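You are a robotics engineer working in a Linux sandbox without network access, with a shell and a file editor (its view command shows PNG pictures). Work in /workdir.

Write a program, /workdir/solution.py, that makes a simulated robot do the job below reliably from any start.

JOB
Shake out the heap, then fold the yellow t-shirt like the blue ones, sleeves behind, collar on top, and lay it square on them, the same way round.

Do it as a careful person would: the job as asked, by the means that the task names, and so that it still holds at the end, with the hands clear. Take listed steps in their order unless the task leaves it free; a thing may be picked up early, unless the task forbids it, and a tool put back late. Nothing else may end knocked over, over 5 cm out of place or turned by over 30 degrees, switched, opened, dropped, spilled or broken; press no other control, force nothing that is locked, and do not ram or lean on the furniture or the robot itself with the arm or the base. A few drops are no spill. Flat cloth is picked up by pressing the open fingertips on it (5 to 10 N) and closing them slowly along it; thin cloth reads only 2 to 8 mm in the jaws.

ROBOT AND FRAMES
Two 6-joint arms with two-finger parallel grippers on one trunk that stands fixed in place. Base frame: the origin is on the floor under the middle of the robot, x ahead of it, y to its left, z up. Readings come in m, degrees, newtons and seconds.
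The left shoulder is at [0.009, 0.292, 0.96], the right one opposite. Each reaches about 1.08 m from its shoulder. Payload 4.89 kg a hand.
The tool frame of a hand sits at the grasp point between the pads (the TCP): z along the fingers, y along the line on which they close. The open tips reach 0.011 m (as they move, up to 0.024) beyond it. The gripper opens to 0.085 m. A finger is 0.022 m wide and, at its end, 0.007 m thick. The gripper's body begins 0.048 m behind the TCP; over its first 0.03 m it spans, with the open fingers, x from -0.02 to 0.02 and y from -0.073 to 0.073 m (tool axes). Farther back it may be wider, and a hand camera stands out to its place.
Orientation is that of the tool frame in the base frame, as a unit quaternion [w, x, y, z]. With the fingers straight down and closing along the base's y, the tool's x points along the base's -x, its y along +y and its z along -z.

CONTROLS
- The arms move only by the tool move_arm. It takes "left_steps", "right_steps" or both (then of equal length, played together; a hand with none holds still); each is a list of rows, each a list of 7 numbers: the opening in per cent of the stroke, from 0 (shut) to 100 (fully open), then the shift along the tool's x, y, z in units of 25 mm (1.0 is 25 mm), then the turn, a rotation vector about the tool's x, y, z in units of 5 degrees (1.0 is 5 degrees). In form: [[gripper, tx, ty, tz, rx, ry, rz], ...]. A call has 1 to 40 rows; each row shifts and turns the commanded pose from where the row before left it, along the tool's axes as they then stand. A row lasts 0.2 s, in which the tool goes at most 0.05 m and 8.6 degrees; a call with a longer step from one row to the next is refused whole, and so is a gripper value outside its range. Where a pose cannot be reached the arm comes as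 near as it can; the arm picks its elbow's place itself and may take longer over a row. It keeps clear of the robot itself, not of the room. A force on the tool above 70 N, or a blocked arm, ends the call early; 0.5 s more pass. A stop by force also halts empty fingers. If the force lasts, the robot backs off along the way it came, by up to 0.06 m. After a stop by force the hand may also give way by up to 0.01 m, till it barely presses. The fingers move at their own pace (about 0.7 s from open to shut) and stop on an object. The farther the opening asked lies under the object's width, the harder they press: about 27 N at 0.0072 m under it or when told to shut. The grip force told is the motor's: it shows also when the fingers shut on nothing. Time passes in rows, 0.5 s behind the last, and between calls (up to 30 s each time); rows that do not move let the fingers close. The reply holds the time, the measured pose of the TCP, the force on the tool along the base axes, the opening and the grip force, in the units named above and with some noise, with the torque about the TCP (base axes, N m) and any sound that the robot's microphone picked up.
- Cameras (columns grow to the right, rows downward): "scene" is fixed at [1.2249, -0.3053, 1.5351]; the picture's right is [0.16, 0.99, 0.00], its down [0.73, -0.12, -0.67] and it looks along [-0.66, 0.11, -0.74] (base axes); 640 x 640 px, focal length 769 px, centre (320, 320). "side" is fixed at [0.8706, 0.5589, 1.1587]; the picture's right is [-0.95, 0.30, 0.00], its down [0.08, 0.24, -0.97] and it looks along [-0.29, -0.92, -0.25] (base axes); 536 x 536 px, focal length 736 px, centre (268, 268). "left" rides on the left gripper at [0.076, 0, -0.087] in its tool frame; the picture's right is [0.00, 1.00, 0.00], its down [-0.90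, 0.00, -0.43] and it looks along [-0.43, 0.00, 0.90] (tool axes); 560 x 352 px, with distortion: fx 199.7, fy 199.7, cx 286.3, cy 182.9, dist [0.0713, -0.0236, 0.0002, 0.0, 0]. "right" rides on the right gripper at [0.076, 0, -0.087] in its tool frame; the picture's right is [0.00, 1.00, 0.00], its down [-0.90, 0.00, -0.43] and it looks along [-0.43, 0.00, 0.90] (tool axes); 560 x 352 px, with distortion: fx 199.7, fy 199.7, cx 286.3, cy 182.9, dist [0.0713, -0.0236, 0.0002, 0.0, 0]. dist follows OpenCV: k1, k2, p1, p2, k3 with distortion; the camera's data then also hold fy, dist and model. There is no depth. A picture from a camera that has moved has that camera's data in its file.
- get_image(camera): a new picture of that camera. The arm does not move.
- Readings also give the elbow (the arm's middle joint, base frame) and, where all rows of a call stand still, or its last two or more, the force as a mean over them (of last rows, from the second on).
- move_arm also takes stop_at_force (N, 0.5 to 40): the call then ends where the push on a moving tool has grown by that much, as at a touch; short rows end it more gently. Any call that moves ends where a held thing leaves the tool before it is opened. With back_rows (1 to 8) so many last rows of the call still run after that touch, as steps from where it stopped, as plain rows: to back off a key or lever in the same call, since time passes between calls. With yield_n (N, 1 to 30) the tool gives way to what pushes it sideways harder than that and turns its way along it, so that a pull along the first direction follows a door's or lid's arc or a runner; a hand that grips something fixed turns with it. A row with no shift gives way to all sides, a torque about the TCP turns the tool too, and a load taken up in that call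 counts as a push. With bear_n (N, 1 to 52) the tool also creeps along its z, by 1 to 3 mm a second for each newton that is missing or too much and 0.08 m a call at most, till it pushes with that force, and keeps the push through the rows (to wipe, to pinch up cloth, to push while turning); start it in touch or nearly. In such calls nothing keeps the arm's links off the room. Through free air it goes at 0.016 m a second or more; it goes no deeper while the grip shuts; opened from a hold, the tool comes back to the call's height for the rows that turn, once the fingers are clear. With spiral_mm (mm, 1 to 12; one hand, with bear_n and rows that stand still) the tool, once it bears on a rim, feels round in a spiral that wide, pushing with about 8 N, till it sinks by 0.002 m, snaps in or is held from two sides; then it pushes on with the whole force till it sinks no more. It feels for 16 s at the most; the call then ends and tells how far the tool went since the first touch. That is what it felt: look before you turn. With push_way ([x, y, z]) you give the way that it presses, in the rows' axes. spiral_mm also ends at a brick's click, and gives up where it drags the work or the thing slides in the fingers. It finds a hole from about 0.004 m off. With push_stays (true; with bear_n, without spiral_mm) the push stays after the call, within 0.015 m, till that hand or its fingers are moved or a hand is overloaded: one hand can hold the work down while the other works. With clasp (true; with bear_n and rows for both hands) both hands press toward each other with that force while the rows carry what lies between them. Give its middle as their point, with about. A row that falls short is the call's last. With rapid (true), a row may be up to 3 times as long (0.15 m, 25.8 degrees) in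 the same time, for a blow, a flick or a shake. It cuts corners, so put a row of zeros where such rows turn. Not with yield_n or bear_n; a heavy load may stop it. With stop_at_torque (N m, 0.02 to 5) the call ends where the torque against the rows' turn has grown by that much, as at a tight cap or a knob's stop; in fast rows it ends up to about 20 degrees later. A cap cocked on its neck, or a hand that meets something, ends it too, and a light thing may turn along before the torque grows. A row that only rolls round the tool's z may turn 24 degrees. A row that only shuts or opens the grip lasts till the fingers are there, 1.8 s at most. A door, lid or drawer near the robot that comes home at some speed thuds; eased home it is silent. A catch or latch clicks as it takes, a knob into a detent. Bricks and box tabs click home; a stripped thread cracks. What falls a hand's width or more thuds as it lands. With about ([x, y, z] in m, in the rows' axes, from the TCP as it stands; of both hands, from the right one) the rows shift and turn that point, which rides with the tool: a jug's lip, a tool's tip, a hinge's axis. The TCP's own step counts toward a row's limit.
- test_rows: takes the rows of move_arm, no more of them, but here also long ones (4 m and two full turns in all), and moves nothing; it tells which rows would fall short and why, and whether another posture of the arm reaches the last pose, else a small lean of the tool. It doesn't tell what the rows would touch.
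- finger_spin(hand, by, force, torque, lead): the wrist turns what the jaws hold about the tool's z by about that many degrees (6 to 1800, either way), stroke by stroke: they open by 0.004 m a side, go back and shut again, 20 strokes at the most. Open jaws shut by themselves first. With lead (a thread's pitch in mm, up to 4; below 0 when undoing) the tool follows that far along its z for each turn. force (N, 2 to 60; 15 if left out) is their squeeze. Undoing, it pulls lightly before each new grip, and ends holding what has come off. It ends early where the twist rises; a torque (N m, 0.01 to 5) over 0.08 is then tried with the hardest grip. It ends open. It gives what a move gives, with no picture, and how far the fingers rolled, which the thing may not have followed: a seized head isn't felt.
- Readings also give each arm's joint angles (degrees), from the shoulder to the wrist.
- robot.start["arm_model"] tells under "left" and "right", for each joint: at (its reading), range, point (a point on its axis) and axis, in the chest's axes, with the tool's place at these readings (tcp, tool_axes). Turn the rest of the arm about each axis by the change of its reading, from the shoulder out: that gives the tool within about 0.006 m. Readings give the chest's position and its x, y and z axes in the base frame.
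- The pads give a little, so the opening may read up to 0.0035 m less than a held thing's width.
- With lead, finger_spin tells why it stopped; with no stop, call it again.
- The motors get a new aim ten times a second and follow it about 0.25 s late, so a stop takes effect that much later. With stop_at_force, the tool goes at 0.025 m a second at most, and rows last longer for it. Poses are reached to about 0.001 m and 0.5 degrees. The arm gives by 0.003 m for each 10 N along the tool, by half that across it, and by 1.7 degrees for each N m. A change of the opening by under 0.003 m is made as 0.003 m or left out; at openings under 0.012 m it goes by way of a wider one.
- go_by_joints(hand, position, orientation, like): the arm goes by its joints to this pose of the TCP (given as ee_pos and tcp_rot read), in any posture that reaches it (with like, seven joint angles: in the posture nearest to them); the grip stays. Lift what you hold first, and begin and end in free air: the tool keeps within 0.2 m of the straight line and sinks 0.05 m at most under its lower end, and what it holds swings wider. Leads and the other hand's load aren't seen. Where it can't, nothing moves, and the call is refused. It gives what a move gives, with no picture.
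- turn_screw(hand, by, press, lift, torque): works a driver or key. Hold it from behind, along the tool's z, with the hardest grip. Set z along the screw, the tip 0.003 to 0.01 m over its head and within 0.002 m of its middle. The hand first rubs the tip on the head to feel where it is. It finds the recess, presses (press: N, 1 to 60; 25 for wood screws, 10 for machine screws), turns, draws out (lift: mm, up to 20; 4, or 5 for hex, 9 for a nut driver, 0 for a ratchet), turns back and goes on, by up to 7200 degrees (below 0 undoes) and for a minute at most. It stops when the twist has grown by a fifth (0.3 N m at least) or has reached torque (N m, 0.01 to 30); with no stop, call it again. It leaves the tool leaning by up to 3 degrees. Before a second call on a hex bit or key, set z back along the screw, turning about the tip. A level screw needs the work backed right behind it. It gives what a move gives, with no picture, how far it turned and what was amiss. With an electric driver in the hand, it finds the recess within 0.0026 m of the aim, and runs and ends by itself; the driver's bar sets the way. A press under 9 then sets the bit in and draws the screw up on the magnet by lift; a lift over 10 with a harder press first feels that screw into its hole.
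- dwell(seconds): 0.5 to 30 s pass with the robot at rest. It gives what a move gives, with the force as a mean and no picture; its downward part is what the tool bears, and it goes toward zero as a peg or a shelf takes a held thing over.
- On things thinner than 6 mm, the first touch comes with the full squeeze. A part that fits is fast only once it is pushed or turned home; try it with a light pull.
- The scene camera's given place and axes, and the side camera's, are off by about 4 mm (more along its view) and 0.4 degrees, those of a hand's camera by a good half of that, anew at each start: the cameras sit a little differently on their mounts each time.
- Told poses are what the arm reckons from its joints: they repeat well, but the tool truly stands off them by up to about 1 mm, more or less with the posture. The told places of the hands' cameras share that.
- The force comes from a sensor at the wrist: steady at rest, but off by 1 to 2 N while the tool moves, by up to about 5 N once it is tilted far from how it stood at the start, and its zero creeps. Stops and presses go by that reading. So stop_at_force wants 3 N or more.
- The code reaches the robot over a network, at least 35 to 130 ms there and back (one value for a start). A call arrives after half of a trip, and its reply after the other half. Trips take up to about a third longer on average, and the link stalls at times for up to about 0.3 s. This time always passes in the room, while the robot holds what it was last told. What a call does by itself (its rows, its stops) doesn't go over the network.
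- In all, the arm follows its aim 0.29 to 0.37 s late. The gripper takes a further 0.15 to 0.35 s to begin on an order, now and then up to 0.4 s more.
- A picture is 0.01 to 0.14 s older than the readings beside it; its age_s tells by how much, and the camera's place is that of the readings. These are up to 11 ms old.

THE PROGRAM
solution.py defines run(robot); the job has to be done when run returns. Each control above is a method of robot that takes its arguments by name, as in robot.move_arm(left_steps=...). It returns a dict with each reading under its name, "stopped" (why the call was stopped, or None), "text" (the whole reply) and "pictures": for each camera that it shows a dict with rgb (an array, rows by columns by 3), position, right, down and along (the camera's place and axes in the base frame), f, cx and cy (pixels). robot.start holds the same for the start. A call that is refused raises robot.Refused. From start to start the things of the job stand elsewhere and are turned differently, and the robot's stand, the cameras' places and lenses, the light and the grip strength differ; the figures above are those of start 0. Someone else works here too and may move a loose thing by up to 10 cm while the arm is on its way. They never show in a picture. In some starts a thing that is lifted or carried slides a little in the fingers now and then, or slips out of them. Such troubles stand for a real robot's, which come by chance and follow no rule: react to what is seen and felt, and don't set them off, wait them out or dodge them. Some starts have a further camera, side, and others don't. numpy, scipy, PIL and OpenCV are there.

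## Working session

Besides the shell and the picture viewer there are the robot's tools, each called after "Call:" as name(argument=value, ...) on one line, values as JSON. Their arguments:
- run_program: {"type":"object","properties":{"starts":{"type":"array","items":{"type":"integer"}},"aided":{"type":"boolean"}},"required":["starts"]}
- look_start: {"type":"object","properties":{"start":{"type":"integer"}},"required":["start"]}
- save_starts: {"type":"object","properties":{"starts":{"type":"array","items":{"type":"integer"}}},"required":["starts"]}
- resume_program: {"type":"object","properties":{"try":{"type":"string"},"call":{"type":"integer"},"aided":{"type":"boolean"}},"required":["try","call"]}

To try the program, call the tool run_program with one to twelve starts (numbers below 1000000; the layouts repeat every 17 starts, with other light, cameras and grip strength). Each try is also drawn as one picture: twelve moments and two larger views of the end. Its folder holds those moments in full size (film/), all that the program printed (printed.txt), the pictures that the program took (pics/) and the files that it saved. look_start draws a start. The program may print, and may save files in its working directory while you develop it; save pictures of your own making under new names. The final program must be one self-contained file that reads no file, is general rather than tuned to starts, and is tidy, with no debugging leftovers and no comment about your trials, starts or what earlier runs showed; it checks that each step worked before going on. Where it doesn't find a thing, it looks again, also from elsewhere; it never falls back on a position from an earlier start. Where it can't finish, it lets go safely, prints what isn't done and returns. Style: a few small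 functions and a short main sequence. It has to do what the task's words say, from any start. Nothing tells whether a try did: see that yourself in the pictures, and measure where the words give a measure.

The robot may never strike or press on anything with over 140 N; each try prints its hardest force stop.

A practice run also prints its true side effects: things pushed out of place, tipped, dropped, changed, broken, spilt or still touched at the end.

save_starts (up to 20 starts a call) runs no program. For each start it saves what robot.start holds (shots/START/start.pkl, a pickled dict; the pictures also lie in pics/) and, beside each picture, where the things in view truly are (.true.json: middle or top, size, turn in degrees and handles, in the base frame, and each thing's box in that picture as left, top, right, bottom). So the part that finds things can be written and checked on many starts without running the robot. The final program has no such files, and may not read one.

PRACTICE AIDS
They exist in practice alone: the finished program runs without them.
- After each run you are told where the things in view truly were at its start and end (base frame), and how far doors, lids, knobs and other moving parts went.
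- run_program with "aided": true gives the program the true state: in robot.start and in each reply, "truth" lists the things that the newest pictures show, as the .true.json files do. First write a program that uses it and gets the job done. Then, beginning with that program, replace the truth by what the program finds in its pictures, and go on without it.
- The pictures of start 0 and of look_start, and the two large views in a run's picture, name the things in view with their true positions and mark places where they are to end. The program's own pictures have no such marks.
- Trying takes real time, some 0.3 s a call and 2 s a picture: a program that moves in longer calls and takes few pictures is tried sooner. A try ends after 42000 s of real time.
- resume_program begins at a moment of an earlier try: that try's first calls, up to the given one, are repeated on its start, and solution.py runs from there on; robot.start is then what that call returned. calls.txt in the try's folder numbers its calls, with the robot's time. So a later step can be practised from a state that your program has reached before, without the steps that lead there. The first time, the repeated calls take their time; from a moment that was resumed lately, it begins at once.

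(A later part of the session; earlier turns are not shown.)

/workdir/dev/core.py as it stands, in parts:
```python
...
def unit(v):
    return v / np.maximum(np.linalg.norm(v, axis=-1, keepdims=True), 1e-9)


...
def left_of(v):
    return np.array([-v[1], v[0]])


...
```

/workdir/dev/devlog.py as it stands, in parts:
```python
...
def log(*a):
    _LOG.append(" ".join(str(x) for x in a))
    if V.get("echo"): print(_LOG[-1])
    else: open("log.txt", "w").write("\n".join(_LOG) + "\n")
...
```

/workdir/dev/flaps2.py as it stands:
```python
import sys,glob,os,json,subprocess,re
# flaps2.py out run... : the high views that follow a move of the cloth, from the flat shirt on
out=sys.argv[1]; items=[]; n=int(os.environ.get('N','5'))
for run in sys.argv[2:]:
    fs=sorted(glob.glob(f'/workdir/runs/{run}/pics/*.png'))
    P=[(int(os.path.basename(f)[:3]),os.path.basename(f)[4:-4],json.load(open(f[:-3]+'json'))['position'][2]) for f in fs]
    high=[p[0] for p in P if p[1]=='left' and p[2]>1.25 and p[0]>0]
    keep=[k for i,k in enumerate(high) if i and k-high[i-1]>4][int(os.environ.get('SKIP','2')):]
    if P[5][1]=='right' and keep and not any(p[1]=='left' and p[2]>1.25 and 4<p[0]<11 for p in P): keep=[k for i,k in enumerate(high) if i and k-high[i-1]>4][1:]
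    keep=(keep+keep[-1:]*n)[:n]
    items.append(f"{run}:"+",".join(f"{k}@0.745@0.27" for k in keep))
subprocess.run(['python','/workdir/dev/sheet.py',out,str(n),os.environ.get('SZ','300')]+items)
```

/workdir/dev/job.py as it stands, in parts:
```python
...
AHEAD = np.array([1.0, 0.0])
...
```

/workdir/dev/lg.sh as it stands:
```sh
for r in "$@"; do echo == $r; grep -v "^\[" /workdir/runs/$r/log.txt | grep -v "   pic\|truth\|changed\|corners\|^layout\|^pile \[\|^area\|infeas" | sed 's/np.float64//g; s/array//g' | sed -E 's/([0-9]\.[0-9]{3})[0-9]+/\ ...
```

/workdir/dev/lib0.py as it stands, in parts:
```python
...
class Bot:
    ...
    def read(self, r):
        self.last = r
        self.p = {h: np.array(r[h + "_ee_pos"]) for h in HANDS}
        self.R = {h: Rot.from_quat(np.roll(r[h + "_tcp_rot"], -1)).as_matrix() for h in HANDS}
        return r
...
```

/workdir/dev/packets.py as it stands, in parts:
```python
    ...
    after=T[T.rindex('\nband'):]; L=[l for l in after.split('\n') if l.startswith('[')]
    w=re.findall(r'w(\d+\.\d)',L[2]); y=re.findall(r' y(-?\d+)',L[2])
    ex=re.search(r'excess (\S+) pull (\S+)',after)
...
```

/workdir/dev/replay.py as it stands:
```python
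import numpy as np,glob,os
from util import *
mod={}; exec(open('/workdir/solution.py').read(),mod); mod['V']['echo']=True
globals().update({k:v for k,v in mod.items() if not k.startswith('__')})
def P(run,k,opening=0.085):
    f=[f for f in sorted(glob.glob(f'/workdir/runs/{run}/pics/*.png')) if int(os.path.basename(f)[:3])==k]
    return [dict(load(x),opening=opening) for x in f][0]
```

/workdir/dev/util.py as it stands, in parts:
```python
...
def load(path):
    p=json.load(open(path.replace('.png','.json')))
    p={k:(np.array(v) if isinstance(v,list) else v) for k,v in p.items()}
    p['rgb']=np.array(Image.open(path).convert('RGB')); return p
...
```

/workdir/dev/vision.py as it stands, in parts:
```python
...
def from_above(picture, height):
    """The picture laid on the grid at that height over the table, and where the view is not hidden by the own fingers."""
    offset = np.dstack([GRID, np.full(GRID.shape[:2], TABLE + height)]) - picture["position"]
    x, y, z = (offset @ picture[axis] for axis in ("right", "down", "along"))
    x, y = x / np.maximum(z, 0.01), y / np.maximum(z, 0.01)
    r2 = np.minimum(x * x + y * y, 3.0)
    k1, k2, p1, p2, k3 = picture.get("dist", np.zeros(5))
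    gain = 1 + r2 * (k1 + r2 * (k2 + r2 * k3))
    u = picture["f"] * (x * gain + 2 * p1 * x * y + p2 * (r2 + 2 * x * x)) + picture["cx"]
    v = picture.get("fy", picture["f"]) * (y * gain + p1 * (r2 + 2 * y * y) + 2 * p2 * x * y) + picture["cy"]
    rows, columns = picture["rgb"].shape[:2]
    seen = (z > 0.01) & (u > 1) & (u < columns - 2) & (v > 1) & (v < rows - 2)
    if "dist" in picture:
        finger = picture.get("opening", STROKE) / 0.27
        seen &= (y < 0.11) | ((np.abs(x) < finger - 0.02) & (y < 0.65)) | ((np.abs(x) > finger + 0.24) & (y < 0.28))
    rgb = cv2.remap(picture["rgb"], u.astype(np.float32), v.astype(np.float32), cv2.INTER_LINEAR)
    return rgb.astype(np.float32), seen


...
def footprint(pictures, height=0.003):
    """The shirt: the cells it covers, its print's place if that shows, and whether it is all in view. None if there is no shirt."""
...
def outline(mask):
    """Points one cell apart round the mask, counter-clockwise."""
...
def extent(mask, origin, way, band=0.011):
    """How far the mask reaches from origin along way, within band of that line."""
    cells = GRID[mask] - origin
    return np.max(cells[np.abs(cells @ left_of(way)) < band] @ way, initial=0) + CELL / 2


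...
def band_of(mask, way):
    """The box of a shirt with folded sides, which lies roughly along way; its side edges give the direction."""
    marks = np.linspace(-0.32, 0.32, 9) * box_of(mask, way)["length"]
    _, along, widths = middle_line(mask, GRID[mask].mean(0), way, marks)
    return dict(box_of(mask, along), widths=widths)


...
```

View /tmp/c.png

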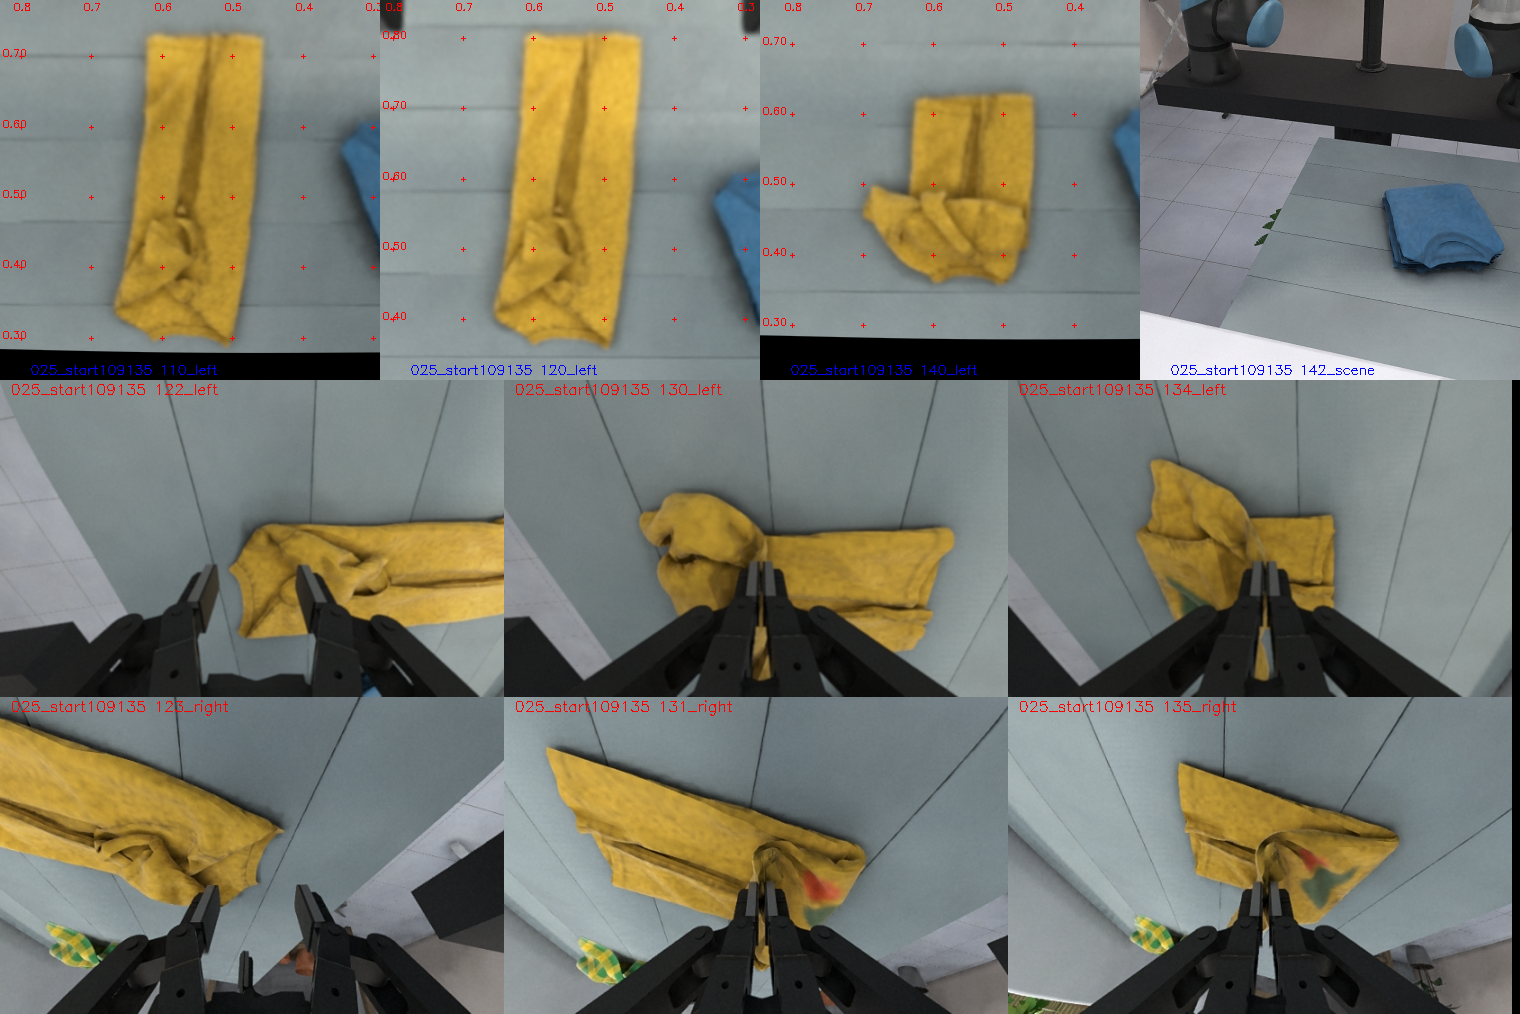

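```bash
cd /workdir/dev; for b in 020 022 025; do for d in ../runs/${b}_start*; do r=$(basename $d); echo -n "$r L$(( ${r#*start} % 17 )) $(grep -o "'arc': ([0-9., ]*)" $d/log.txt | cut -c8-) "; bash lg.sh $r | grep "^-1/"; done; done
```

```text
020_start193505 L11  -1/0.3:0.126 -1/0.022:0.064 -1/0.38:-0.002 -1/0.3:0.001 -1/0.022:-0.010 1/0.3:0.124 1/0.022:0.063 1/0.38:-0.001 1/0.3:0.000 1/0.022:0.000 
020_start211445 L16  -1/0.3:0.139 -1/0.022:0.020 -1/0.38:-0.005 -1/0.3:-0.000 -1/0.022:-0.009 1/0.3:0.136 1/0.022:0.055 1/0.38:0.003 1/0.3:0.002 1/0.022:-0.000 
020_start427708 L5  -1/0.3:0.122 -1/0.022:0.067 -1/0.38:-0.008 -1/0.3:-0.006 -1/0.022:-0.008 1/0.3:0.110 1/0.022:0.060 1/0.38:-0.003 1/0.3:-0.003 1/0.022:-0.001 
020_start484162 L2  -1/0.3:0.130 -1/0.022:0.030 -1/0.38:-0.007 -1/0.3:-0.004 -1/0.022:-0.003 1/0.3:0.118 1/0.022:0.057 1/0.38:-0.006 1/0.3:-0.004 1/0.022:0.007 
020_start509969 L3  -1/0.3:0.107 -1/0.022:0.055 -1/0.38:-0.008 -1/0.3:-0.005 -1/0.022:-0.001 1/0.3:0.117 1/0.022:0.050 1/0.38:-0.004 1/0.3:-0.003 1/0.022:0.005 
020_start530630 L9  -1/0.3:0.115 -1/0.022:0.043 -1/0.38:0.013 -1/0.3:0.018 -1/0.022:0.001 1/0.3:0.156 1/0.022:0.027 1/0.38:0.005 1/0.3:0.007 1/0.022:-0.010 
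020_start545259 L1  -1/0.3:0.122 -1/0.022:0.06 -1/0.38:0.005 -1/0.3:-0.000 -1/0.022:0.004 1/0.3:0.124 1/0.022:0.061 1/0.38:-0.013 1/0.3:-0.010 1/0.022:-0.005 
020_start621952 L7  -1/0.3:0.123 -1/0.022:0.055 -1/0.38:0.001 -1/0.3:0.002 -1/0.022:-0.004 1/0.3:0.115 1/0.022:0.060 1/0.38:-0.004 1/0.3:-0.004 1/0.022:-0.003 
020_start707178 L12  -1/0.3:0.117 -1/0.022:0.035 -1/0.38:-0.007 -1/0.3:-0.005 -1/0.022:-0.020 1/0.3:0.102 1/0.022:0.050 1/0.38:-0.004 1/0.3:-0.005 1/0.022:-0.000 
020_start707386 L16  -1/0.3:0.128 -1/0.022:0.057 -1/0.38:-0.004 -1/0.3:-0.001 -1/0.022:-0.000 1/0.3:0.136 1/0.022:0.035 1/0.38:0.013 1/0.3:0.010 1/0.022:-0.042 
020_start763907 L12  -1/0.3:0.126 -1/0.022:0.038 -1/0.38:-0.017 -1/0.3:-0.015 -1/0.022:-0.011 1/0.3:0.127 1/0.022:0.048 1/0.38:-0.004 1/0.3:-0.006 1/0.022:-0.000 
020_start873167 L13  -1/0.3:0.113 -1/0.022:0.058 -1/0.38:-0.008 -1/0.3:-0.007 -1/0.022:-0.002 1/0.3:0.108 1/0.022:0.062 1/0.38:0.015 1/0.3:0.007 1/0.022:-0.001 
022_start338891 L13 (0.5, 0.62) -1/0.3:0.118 -1/0.022:0.034 -1/0.38:0.005 -1/0.3:0.004 -1/0.022:0.000 1/0.3:0.130 1/0.022:0.056 1/0.38:-0.032 1/0.3:-0.029 1/0.022:-0.012 
022_start362429 L6 (0.5, 0.62) -1/0.3:0.112 -1/0.022:0.031 -1/0.38:-0.007 -1/0.3:-0.004 -1/0.022:-0.015 1/0.3:0.109 1/0.022:0.073 1/0.38:-0.014 1/0.3:-0.009 1/0.022:-0.018 
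022_start476423 L15 (0.62, 0.5) -1/0.3:0.141 -1/0.022:0.058 -1/0.38:-0.003 -1/0.3:0.000 -1/0.022:-0.000 1/0.3:0.128 1/0.022:0.068 1/0.38:-0.005 1/0.3:-0.011 1/0.022:-0.005 
022_start510114 L12 (0.5, 0.62) -1/0.3:0.141 -1/0.022:0.059 -1/0.38:-0.001 -1/0.3:-0.000 -1/0.022:0.004 1/0.3:0.114 1/0.022:0.068 1/0.38:-0.019 1/0.3:-0.013 1/0.022:-0.006 
022_start594288 L2 (0.5, 0.62) -1/0.3:0.142 -1/0.022:0.061 -1/0.38:-0.001 -1/0.3:-0.002 -1/0.022:-0.007 1/0.3:0.118 1/0.022:0.069 1/0.38:-0.014 1/0.3:-0.014 1/0.022:-0.007 
022_start609289 L9 (0.5, 0.62) -1/0.3:0.150 -1/0.022:0.060 -1/0.38:-0.008 -1/0.3:-0.005 -1/0.022:0.005 1/0.3:0.109 1/0.022:0.079 1/0.38:-0.007 1/0.3:-0.006 1/0.022:-0.003 
022_start625036 L14 (0.5, 0.62) -1/0.3:0.130 -1/0.022:0.046 -1/0.38:-0.010 -1/0.3:-0.007 -1/0.022:-0.013 1/0.3:0.109 1/0.022:0.069 1/0.38:-0.002 1/0.3:-0.004 1/0.022:-0.012 
022_start669719 L4 (0.5, 0.62) -1/0.3:0.139 -1/0.022:0.031 -1/0.38:-0.001 -1/0.3:0.004 -1/0.022:0.002 1/0.3:0.118 1/0.022:0.081 1/0.38:-0.014 1/0.3:-0.013 1/0.022:-0.015 
022_start787467 L10 (0.62, 0.5) -1/0.3:0.134 -1/0.022:0.063 -1/0.38:-0.018 -1/0.3:-0.006 -1/0.022:-0.023 1/0.3:0.101 1/0.022:0.064 1/0.38:-0.004 1/0.3:-0.007 1/0.022:-0.010 
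022_start802782 L8 (0.62, 0.5) -1/0.3:0.114 -1/0.022:0.055 -1/0.38:-0.020 -1/0.3:-0.016 -1/0.022:-0.003 1/0.3:0.094 1/0.022:0.06 1/0.38:-0.011 1/0.3:-0.012 1/0.022:-0.008 
022_start84727 L16 (0.62, 0.5) -1/0.3:0.124 -1/0.022:0.069 -1/0.38:-0.008 -1/0.3:-0.009 -1/0.022:-0.007 1/0.3:0.098 1/0.022:0.049 1/0.38:-0.009 1/0.3:-0.009 1/0.022:-0.009 
022_start890038 L3 (0.62, 0.5) -1/0.3:0.135 -1/0.022:0.066 -1/0.38:-0.004 -1/0.3:-0.000 -1/0.022:-0.007 1/0.3:0.123 1/0.022:0.081 1/0.38:-0.008 1/0.3:-0.006 1/0.022:-0.011 
025_start109135 L12  -1/0.3:0.133 -1/0.022:0.064 -1/0.38:-0.017 -1/0.3:-0.012 -1/0.022:-0.004 1/0.3:0.104 1/0.022:0.073 1/0.38:0.004 1/0.3:-0.006 1/0.022:-0.007 
025_start17495 L2  -1/0.3:0.110 -1/0.022:0.068 -1/0.38:-0.007 -1/0.3:-0.007 -1/0.022:-0.005 1/0.3:0.104 1/0.022:0.067 1/0.38:-0.019 1/0.3:-0.018 1/0.022:-0.014 
025_start210061 L9  -1/0.3:0.108 -1/0.022:0.051 -1/0.38:-0.014 -1/0.3:-0.011 -1/0.022:-0.015 1/0.3:0.095 1/0.022:0.057 1/0.38:-0.012 1/0.3:-0.015 1/0.022:-0.012 
025_start275468 L0  -1/0.3:0.100 -1/0.022:0.052 -1/0.38:-0.014 -1/0.3:-0.015 -1/0.022:-0.008 1/0.3:0.099 1/0.022:0.062 1/0.38:-0.006 1/0.3:-0.013 1/0.022:-0.013 
025_start430613 L3  -1/0.3:0.111 -1/0.022:0.062 -1/0.38:-0.010 -1/0.3:-0.012 -1/0.022:-0.006 1/0.3:0.096 1/0.022:0.057 1/0.38:-0.012 1/0.3:-0.013 1/0.022:-0.007 
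025_start435517 L11  -1/0.3:0.123 -1/0.022:0.058 -1/0.38:-0.004 -1/0.3:-0.002 -1/0.022:-0.002 1/0.3:0.114 1/0.022:0.069 1/0.38:-0.012 1/0.3:-0.015 1/0.022:-0.012 
025_start549108 L8  -1/0.3:0.149 -1/0.022:0.065 -1/0.38:-0.019 -1/0.3:-0.013 -1/0.022:-0.011 1/0.3:0.094 1/0.022:0.065 1/0.38:-0.012 1/0.3:-0.015 1/0.022:-0.014 
025_start606692 L13  -1/0.3:0.140 -1/0.022:0.059 -1/0.38:-0.016 -1/0.3:-0.014 -1/0.022:-0.013 1/0.3:0.099 1/0.022:0.063 1/0.38:0.007 1/0.3:-0.002 1/0.022:-0.009 
025_start638400 L16  -1/0.3:0.129 -1/0.022:0.064 -1/0.38:-0.003 -1/0.3:0.000 -1/0.022:-0.011 1/0.3:0.132 1/0.022:0.070 1/0.38:-0.004 1/0.3:-0.001 1/0.022:-0.014 
025_start651719 L7  -1/0.3:0.127 -1/0.022:0.039 -1/0.38:-0.004 -1/0.3:-0.005 -1/0.022:-0.019 1/0.3:0.130 1/0.022:0.055 1/0.38:-0.001 1/0.3:-0.002 1/0.022:-0.021 
025_start736547 L5  -1/0.3:0.125 -1/0.022:0.062 -1/0.38:-0.014 -1/0.3:-0.016 -1/0.022:-0.018 1/0.3:0.098 1/0.022:0.054 1/0.38:-0.009 1/0.3:-0.010 1/0.022:-0.010 
025_start950097 L1  -1/0.3:0.117 -1/0.022:0.052 -1/0.38:-0.012 -1/0.3:-0.006 -1/0.022:-0.010 1/0.3:0.113 1/0.022:0.056 1/0.38:-0.015 1/0.3:-0.017 1/0.022:-0.007 
```

```bash
cd /workdir/dev; N=5 SZ=300 python flaps2.py /tmp/f.png 025_start109135 025_start606692 025_start275468 025_start950097 025_start435517
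```

```text
(no output)
```

View /tmp/f.png

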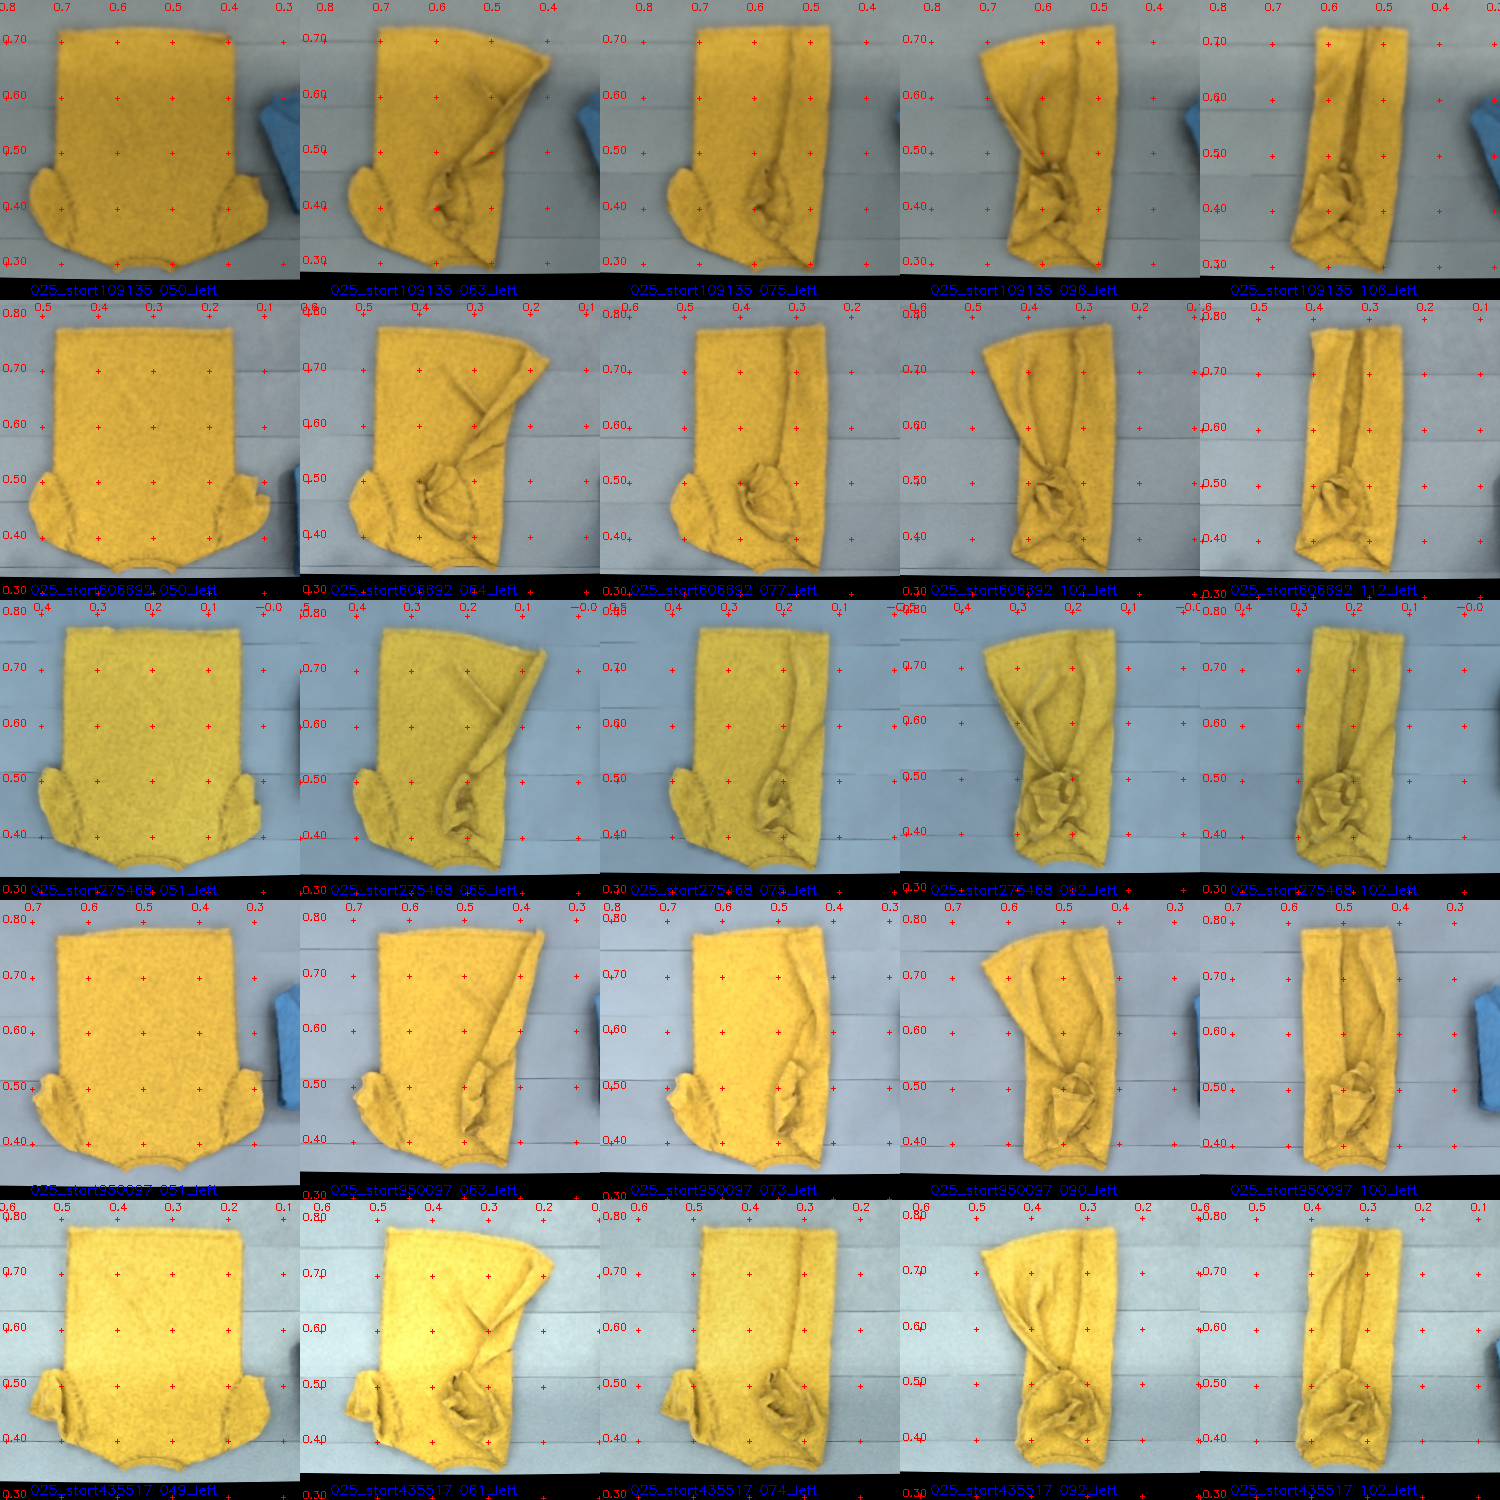

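```bash
cd /workdir/dev; cat > /tmp/t11.py <<'E'
import sys; sys.path.insert(0,'/workdir/dev')
from replay import *
import json,re
for d in sorted(glob.glob('/workdir/runs/02[025]_start*')):
    run=os.path.basename(d); T=open(d+'/log.txt').read()
    fs=sorted(glob.glob(d+'/pics/*.png'))
    Q=[(int(os.path.basename(f)[:3]),os.path.basename(f)[4:-4],json.load(open(f[:-3]+'json'))['position'][2]) for f in fs]
    high=[p[0] for p in Q if p[1]=='left' and p[2]>1.25 and p[0]>0]
    nb=T.count('\nband')
    k=high[-nb]
    s=footprint([P(run,k)])['mask']; band=band_of(s,AHEAD); way=band['along']
    after=T[T.index('\nband'):]; L=[l for l in after.split('\n') if l.startswith('[')]
    w=re.findall(r'w(\d+\.\d)',L[2]); at=[np.array(eval(x))[:2] for x in re.findall(r'[lr]:(\[[^\]]*\])',L[2])]
    pts=outline(s); front=pts[np.argmax(pts@-way)]
    out=[]
    for side,a,g in zip((1,-1),at,w):
        c=pts[np.argmax(pts@(side*left_of(way)-way))]
        out.append(f"corner back {(c-front)@way:.3f} finger behind {(a-c)@way:.3f} inside {side*(c-a)@left_of(way):6.3f} grip {g}")
    print(run.ljust(16),' | '.join(out))
E
python /tmp/t11.py
```

```text
020_start193505  corner back 0.027 finger behind 0.027 inside  0.009 grip 4.8 | corner back 0.011 finger behind 0.042 inside  0.004 grip 6.4
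020_start211445  corner back 0.021 finger behind 0.022 inside  0.007 grip 4.1 | corner back 0.023 finger behind 0.017 inside  0.020 grip 4.4
020_start427708  corner back 0.022 finger behind 0.024 inside  0.011 grip 3.2 | corner back 0.003 finger behind 0.040 inside  0.014 grip 5.6
020_start484162  corner back 0.022 finger behind 0.025 inside  0.018 grip 3.2 | corner back 0.004 finger behind 0.044 inside  0.003 grip 4.8
020_start509969  corner back 0.023 finger behind 0.024 inside  0.008 grip 3.2 | corner back 0.012 finger behind 0.035 inside  0.014 grip 6.5
020_start530630  corner back 0.012 finger behind 0.034 inside  0.021 grip 6.0 | corner back 0.022 finger behind 0.026 inside  0.020 grip 4.1
020_start545259  corner back 0.015 finger behind 0.031 inside  0.016 grip 6.3 | corner back 0.019 finger behind 0.024 inside  0.019 grip 3.5
020_start621952  corner back 0.019 finger behind 0.020 inside  0.010 grip 4.0 | corner back 0.017 finger behind 0.025 inside  0.009 grip 6.4
020_start707178  corner back 0.020 finger behind 0.024 inside  0.003 grip 4.4 | corner back 0.004 finger behind 0.039 inside  0.003 grip 4.4
020_start707386  corner back 0.026 finger behind 0.021 inside  0.014 grip 2.9 | corner back 0.012 finger behind 0.031 inside  0.023 grip 4.7
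020_start763907  corner back 0.025 finger behind 0.026 inside  0.008 grip 3.8 | corner back 0.004 finger behind 0.042 inside  0.016 grip 5.3
020_start873167  corner back 0.028 finger behind 0.020 inside  0.019 grip 3.6 | corner back 0.014 finger behind 0.037 inside  0.019 grip 7.2
022_start338891  corner back 0.025 finger behind 0.034 inside -0.007 grip 3.5 | corner back 0.015 finger behind 0.045 inside -0.014 grip 0.0
022_start362429  corner back 0.010 finger behind 0.030 inside -0.004 grip 3.6 | corner back 0.015 finger behind 0.026 inside  0.008 grip 3.9
022_start476423  corner back 0.025 finger behind 0.024 inside  0.007 grip 3.1 | corner back 0.006 finger behind 0.043 inside -0.001 grip 3.7
022_start510114  corner back 0.002 finger behind 0.042 inside -0.008 grip 3.2 | corner back 0.017 finger behind 0.022 inside  0.005 grip 0.0
022_start594288  corner back 0.013 finger behind 0.029 inside -0.000 grip 5.3 | corner back 0.019 finger behind 0.025 inside  0.019 grip 5.7
022_start609289  corner back 0.020 finger behind 0.023 inside  0.007 grip 3.2 | corner back 0.003 finger behind 0.042 inside  0.008 grip 6.0
022_start625036  corner back 0.023 finger behind 0.025 inside  0.015 grip 3.9 | corner back 0.004 finger behind 0.044 inside  0.010 grip 4.3
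022_start669719  corner back 0.009 finger behind 0.033 inside  0.010 grip 4.3 | corner back 0.017 finger behind 0.027 inside  0.003 grip 4.9
022_start787467  corner back 0.022 finger behind 0.028 inside  0.004 grip 4.1 | corner back 0.004 finger behind 0.048 inside -0.006 grip 6.8
022_start802782  corner back 0.022 finger behind 0.026 inside  0.007 grip 4.6 | corner back 0.003 finger behind 0.049 inside  0.013 grip 5.9
022_start84727   corner back 0.022 finger behind 0.023 inside  0.007 grip 5.6 | corner back 0.012 finger behind 0.028 inside  0.011 grip 2.3
022_start890038  corner back 0.016 finger behind 0.029 inside -0.002 grip 3.5 | corner back 0.006 finger behind 0.039 inside  0.006 grip 6.4
025_start109135  corner back 0.030 finger behind 0.022 inside  0.012 grip 2.0 | corner back 0.006 finger behind 0.044 inside  0.019 grip 5.6
025_start17495   corner back 0.016 finger behind 0.021 inside  0.018 grip 4.4 | corner back 0.013 finger behind 0.022 inside  0.019 grip 3.7
025_start210061  corner back 0.019 finger behind 0.028 inside -0.001 grip 4.0 | corner back 0.003 finger behind 0.045 inside  0.014 grip 4.4
025_start275468  corner back 0.023 finger behind 0.025 inside  0.009 grip 3.5 | corner back 0.005 finger behind 0.044 inside  0.011 grip 6.0
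025_start430613  corner back 0.025 finger behind 0.022 inside  0.023 grip 6.4 | corner back 0.009 finger behind 0.039 inside  0.015 grip 5.2
025_start435517  corner back 0.016 finger behind 0.027 inside -0.000 grip 2.8 | corner back 0.013 finger behind 0.031 inside  0.017 grip 6.0
025_start549108  corner back 0.022 finger behind 0.024 inside  0.012 grip 6.1 | corner back 0.003 finger behind 0.044 inside  0.017 grip 6.7
025_start606692  corner back 0.031 finger behind 0.021 inside  0.014 grip 2.5 | corner back 0.004 finger behind 0.050 inside  0.012 grip 6.0
025_start638400  corner back 0.030 finger behind 0.019 inside  0.008 grip 7.3 | corner back 0.008 finger behind 0.039 inside  0.013 grip 4.1
025_start651719  corner back 0.023 finger behind 0.023 inside  0.011 grip 2.7 | corner back 0.012 finger behind 0.036 inside  0.010 grip 6.1
025_start736547  corner back 0.024 finger behind 0.022 inside  0.013 grip 4.4 | corner back 0.003 finger behind 0.040 inside  0.015 grip 3.1
025_start950097  corner back 0.020 finger behind 0.021 inside  0.012 grip 3.6 | corner back 0.004 finger behind 0.034 inside  0.013 grip 4.8
```

```bash
cd /workdir/dev; cat > /tmp/t12.py <<'E'
import sys; sys.path.insert(0,'/workdir/dev')
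from replay import *
import json,re
def notch(s,way):
    pts=outline(s); hull=cv2.convexHull(pts.astype(np.float32),returnPoints=False)[:,0]; hull=np.sort(hull)
    front=(pts@way).max(); best=None
    for a,b in zip(hull,np.roll(hull,-1)):
        p,q=pts[a],pts[b]
        if min(p@way,q@way)>front-0.045 and abs((p-q)@left_of(way))>0.04:
            seg=pts[a:b] if b>a else np.vstack([pts[a:],pts[:b]])
            n=left_of(unit(q-p)); dep=np.maximum(0,(seg-p)@n)
            if best is None or dep.sum()>best[0]: best=(dep.sum(),(seg*dep[:,None]**2).sum(0)/max(1e-12,(dep**2).sum()),(p+q)/2,np.linalg.norm(p-q))
    return best
R={}
for d in sorted(sum([glob.glob(f'/workdir/runs/{p}_start*') for p in sys.argv[1:]],[])):
    run=os.path.basename(d); T=open(d+'/log.txt').read()
    fs=sorted(glob.glob(d+'/pics/*.png'))
    Q=[(int(os.path.basename(f)[:3]),os.path.basename(f)[4:-4],json.load(open(f[:-3]+'json'))['position'][2]) for f in fs]
    high=[p[0] for p in Q if p[1]=='left' and p[2]>1.25 and p[0]>0]
    s=footprint([P(run,high[-T.count('\nband')])])['mask']; band=band_of(s,AHEAD); way=band['along']
    n=notch(s,-way)
    if not n: print(run,'no notch'); continue
    c=n[1]+0.05*way; l,r=(extent(s,c,k*left_of(way)) for k in (1,-1))
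    txt=f"{run:16s} strip: collar {n[3]:.3f} left {l:.3f} right {r:.3f}"; row=[l,r]
    if '\npacket' in T:
        f=footprint([P(run,[p[0] for p in Q if p[1]=='right'][-1])],0.058)['mask']; g=band_of(f,AHEAD); n=notch(f,g['along'])
        if n:
            c=n[1]-0.04*g['along']; l,r=(extent(f,c,k*left_of(g['along'])) for k in (1,-1)); txt+=f" | final collar {n[3]:.3f} left {l:.3f} right {r:.3f} offset {(r-l)/2:6.3f}"; R.setdefault(run[:3],[]).append(row+[l,r])
    print(txt)
for k,v in R.items(): print(k,np.round(np.mean(v,0),4),np.round(np.std(v,0),4))
E
python /tmp/t12.py 020 022 025
```

```text
020_start193505  strip: collar 0.088 left 0.100 right 0.068 | final collar 0.122 left 0.105 right 0.088 offset -0.009
020_start211445  strip: collar 0.103 left 0.089 right 0.085 | final collar 0.097 left 0.090 right 0.099 offset  0.004
020_start427708  strip: collar 0.102 left 0.100 right 0.068 | final collar 0.097 left 0.091 right 0.112 offset  0.011
020_start484162  strip: collar 0.101 left 0.088 right 0.076 | final collar 0.098 left 0.111 right 0.088 offset -0.012
020_start509969  strip: collar 0.100 left 0.093 right 0.078 | final collar 0.094 left 0.091 right 0.104 offset  0.007
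020_start530630  strip: collar 0.104 left 0.075 right 0.103 | final collar 0.095 left 0.078 right 0.137 offset  0.030
020_start545259  strip: collar 0.098 left 0.083 right 0.085 | final collar 0.093 left 0.088 right 0.098 offset  0.005
020_start621952  strip: collar 0.102 left 0.092 right 0.080 | final collar 0.100 left 0.105 right 0.083 offset -0.011
020_start707178  strip: collar 0.102 left 0.089 right 0.078 | final collar 0.095 left 0.088 right 0.113 offset  0.012
020_start707386  strip: collar 0.101 left 0.107 right 0.078 | final collar 0.097 left 0.097 right 0.123 offset  0.013
020_start763907  strip: collar 0.098 left 0.106 right 0.062 | final collar 0.095 left 0.090 right 0.110 offset  0.010
020_start873167  strip: collar 0.101 left 0.102 right 0.085 | final collar 0.100 left 0.108 right 0.088 offset -0.010
022_start338891  strip: collar 0.087 left 0.049 right 0.096 | final collar 0.093 left 0.069 right 0.109 offset  0.020
022_start362429  strip: collar 0.105 left 0.082 right 0.080 | final collar 0.097 left 0.073 right 0.107 offset  0.017
022_start476423  strip: collar 0.104 left 0.090 right 0.076 | final collar 0.093 left 0.085 right 0.099 offset  0.007
022_start510114  strip: collar 0.106 left 0.074 right 0.086 | final collar 0.100 left 0.097 right 0.095 offset -0.001
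022_start594288  strip: collar 0.105 left 0.081 right 0.088 | final collar 0.095 left 0.090 right 0.102 offset  0.006
022_start609289  strip: collar 0.105 left 0.097 right 0.069 | final collar 0.102 left 0.106 right 0.081 offset -0.012
022_start625036  strip: collar 0.101 left 0.096 right 0.074 | final collar 0.098 left 0.100 right 0.087 offset -0.006
022_start669719  strip: collar 0.104 left 0.078 right 0.085 | final collar 0.096 left 0.080 right 0.102 offset  0.011
022_start787467  strip: collar 0.078 left 0.102 right 0.056 | final collar 0.093 left 0.105 right 0.080 offset -0.013
022_start802782  strip: collar 0.099 left 0.103 right 0.064 | final collar 0.100 left 0.114 right 0.078 offset -0.018
022_start84727   strip: collar 0.101 left 0.090 right 0.078 | final collar 0.136 left 0.089 right 0.121 offset  0.016
022_start890038  strip: collar 0.102 left 0.089 right 0.071 | final collar 0.121 left 0.085 right 0.083 offset -0.001
025_start109135  strip: collar 0.100 left 0.113 right 0.066
025_start17495   strip: collar 0.104 left 0.086 right 0.074 | final collar 0.094 left 0.083 right 0.107 offset  0.012
025_start210061  strip: collar 0.100 left 0.099 right 0.071 | final collar 0.093 left 0.093 right 0.104 offset  0.005
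025_start275468  strip: collar 0.105 left 0.105 right 0.069 | final collar 0.145 left 0.102 right 0.080 offset -0.011
025_start430613  strip: collar 0.102 left 0.094 right 0.074 | final collar 0.091 left 0.099 right 0.097 offset -0.001
025_start435517  strip: collar 0.106 left 0.091 right 0.078 | final collar 0.097 left 0.103 right 0.084 offset -0.010
025_start549108  strip: collar 0.103 left 0.101 right 0.061 | final collar 0.094 left 0.106 right 0.078 offset -0.014
025_start606692  strip: collar 0.103 left 0.114 right 0.065 | final collar 0.100 left 0.125 right 0.071 offset -0.027
025_start638400  strip: collar 0.103 left 0.093 right 0.076 | final collar 0.094 left 0.093 right 0.104 offset  0.005
025_start651719  strip: collar 0.101 left 0.100 right 0.078 | final collar 0.092 left 0.112 right 0.081 offset -0.015
025_start736547  strip: collar 0.102 left 0.098 right 0.069 | final collar 0.093 left 0.100 right 0.105 offset  0.002
025_start950097  strip: collar 0.102 left 0.090 right 0.068 | final collar 0.093 left 0.102 right 0.087 offset -0.008
020 [0.0935 0.079  0.0953 0.1037] [0.0091 0.01   0.0097 0.0156]
022 [0.0858 0.0769 0.091  0.0952] [0.0143 0.0107 0.0131 0.0131]
025 [0.0974 0.0713 0.1016 0.0907] [0.0074 0.0051 0.0103 0.0124]
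```

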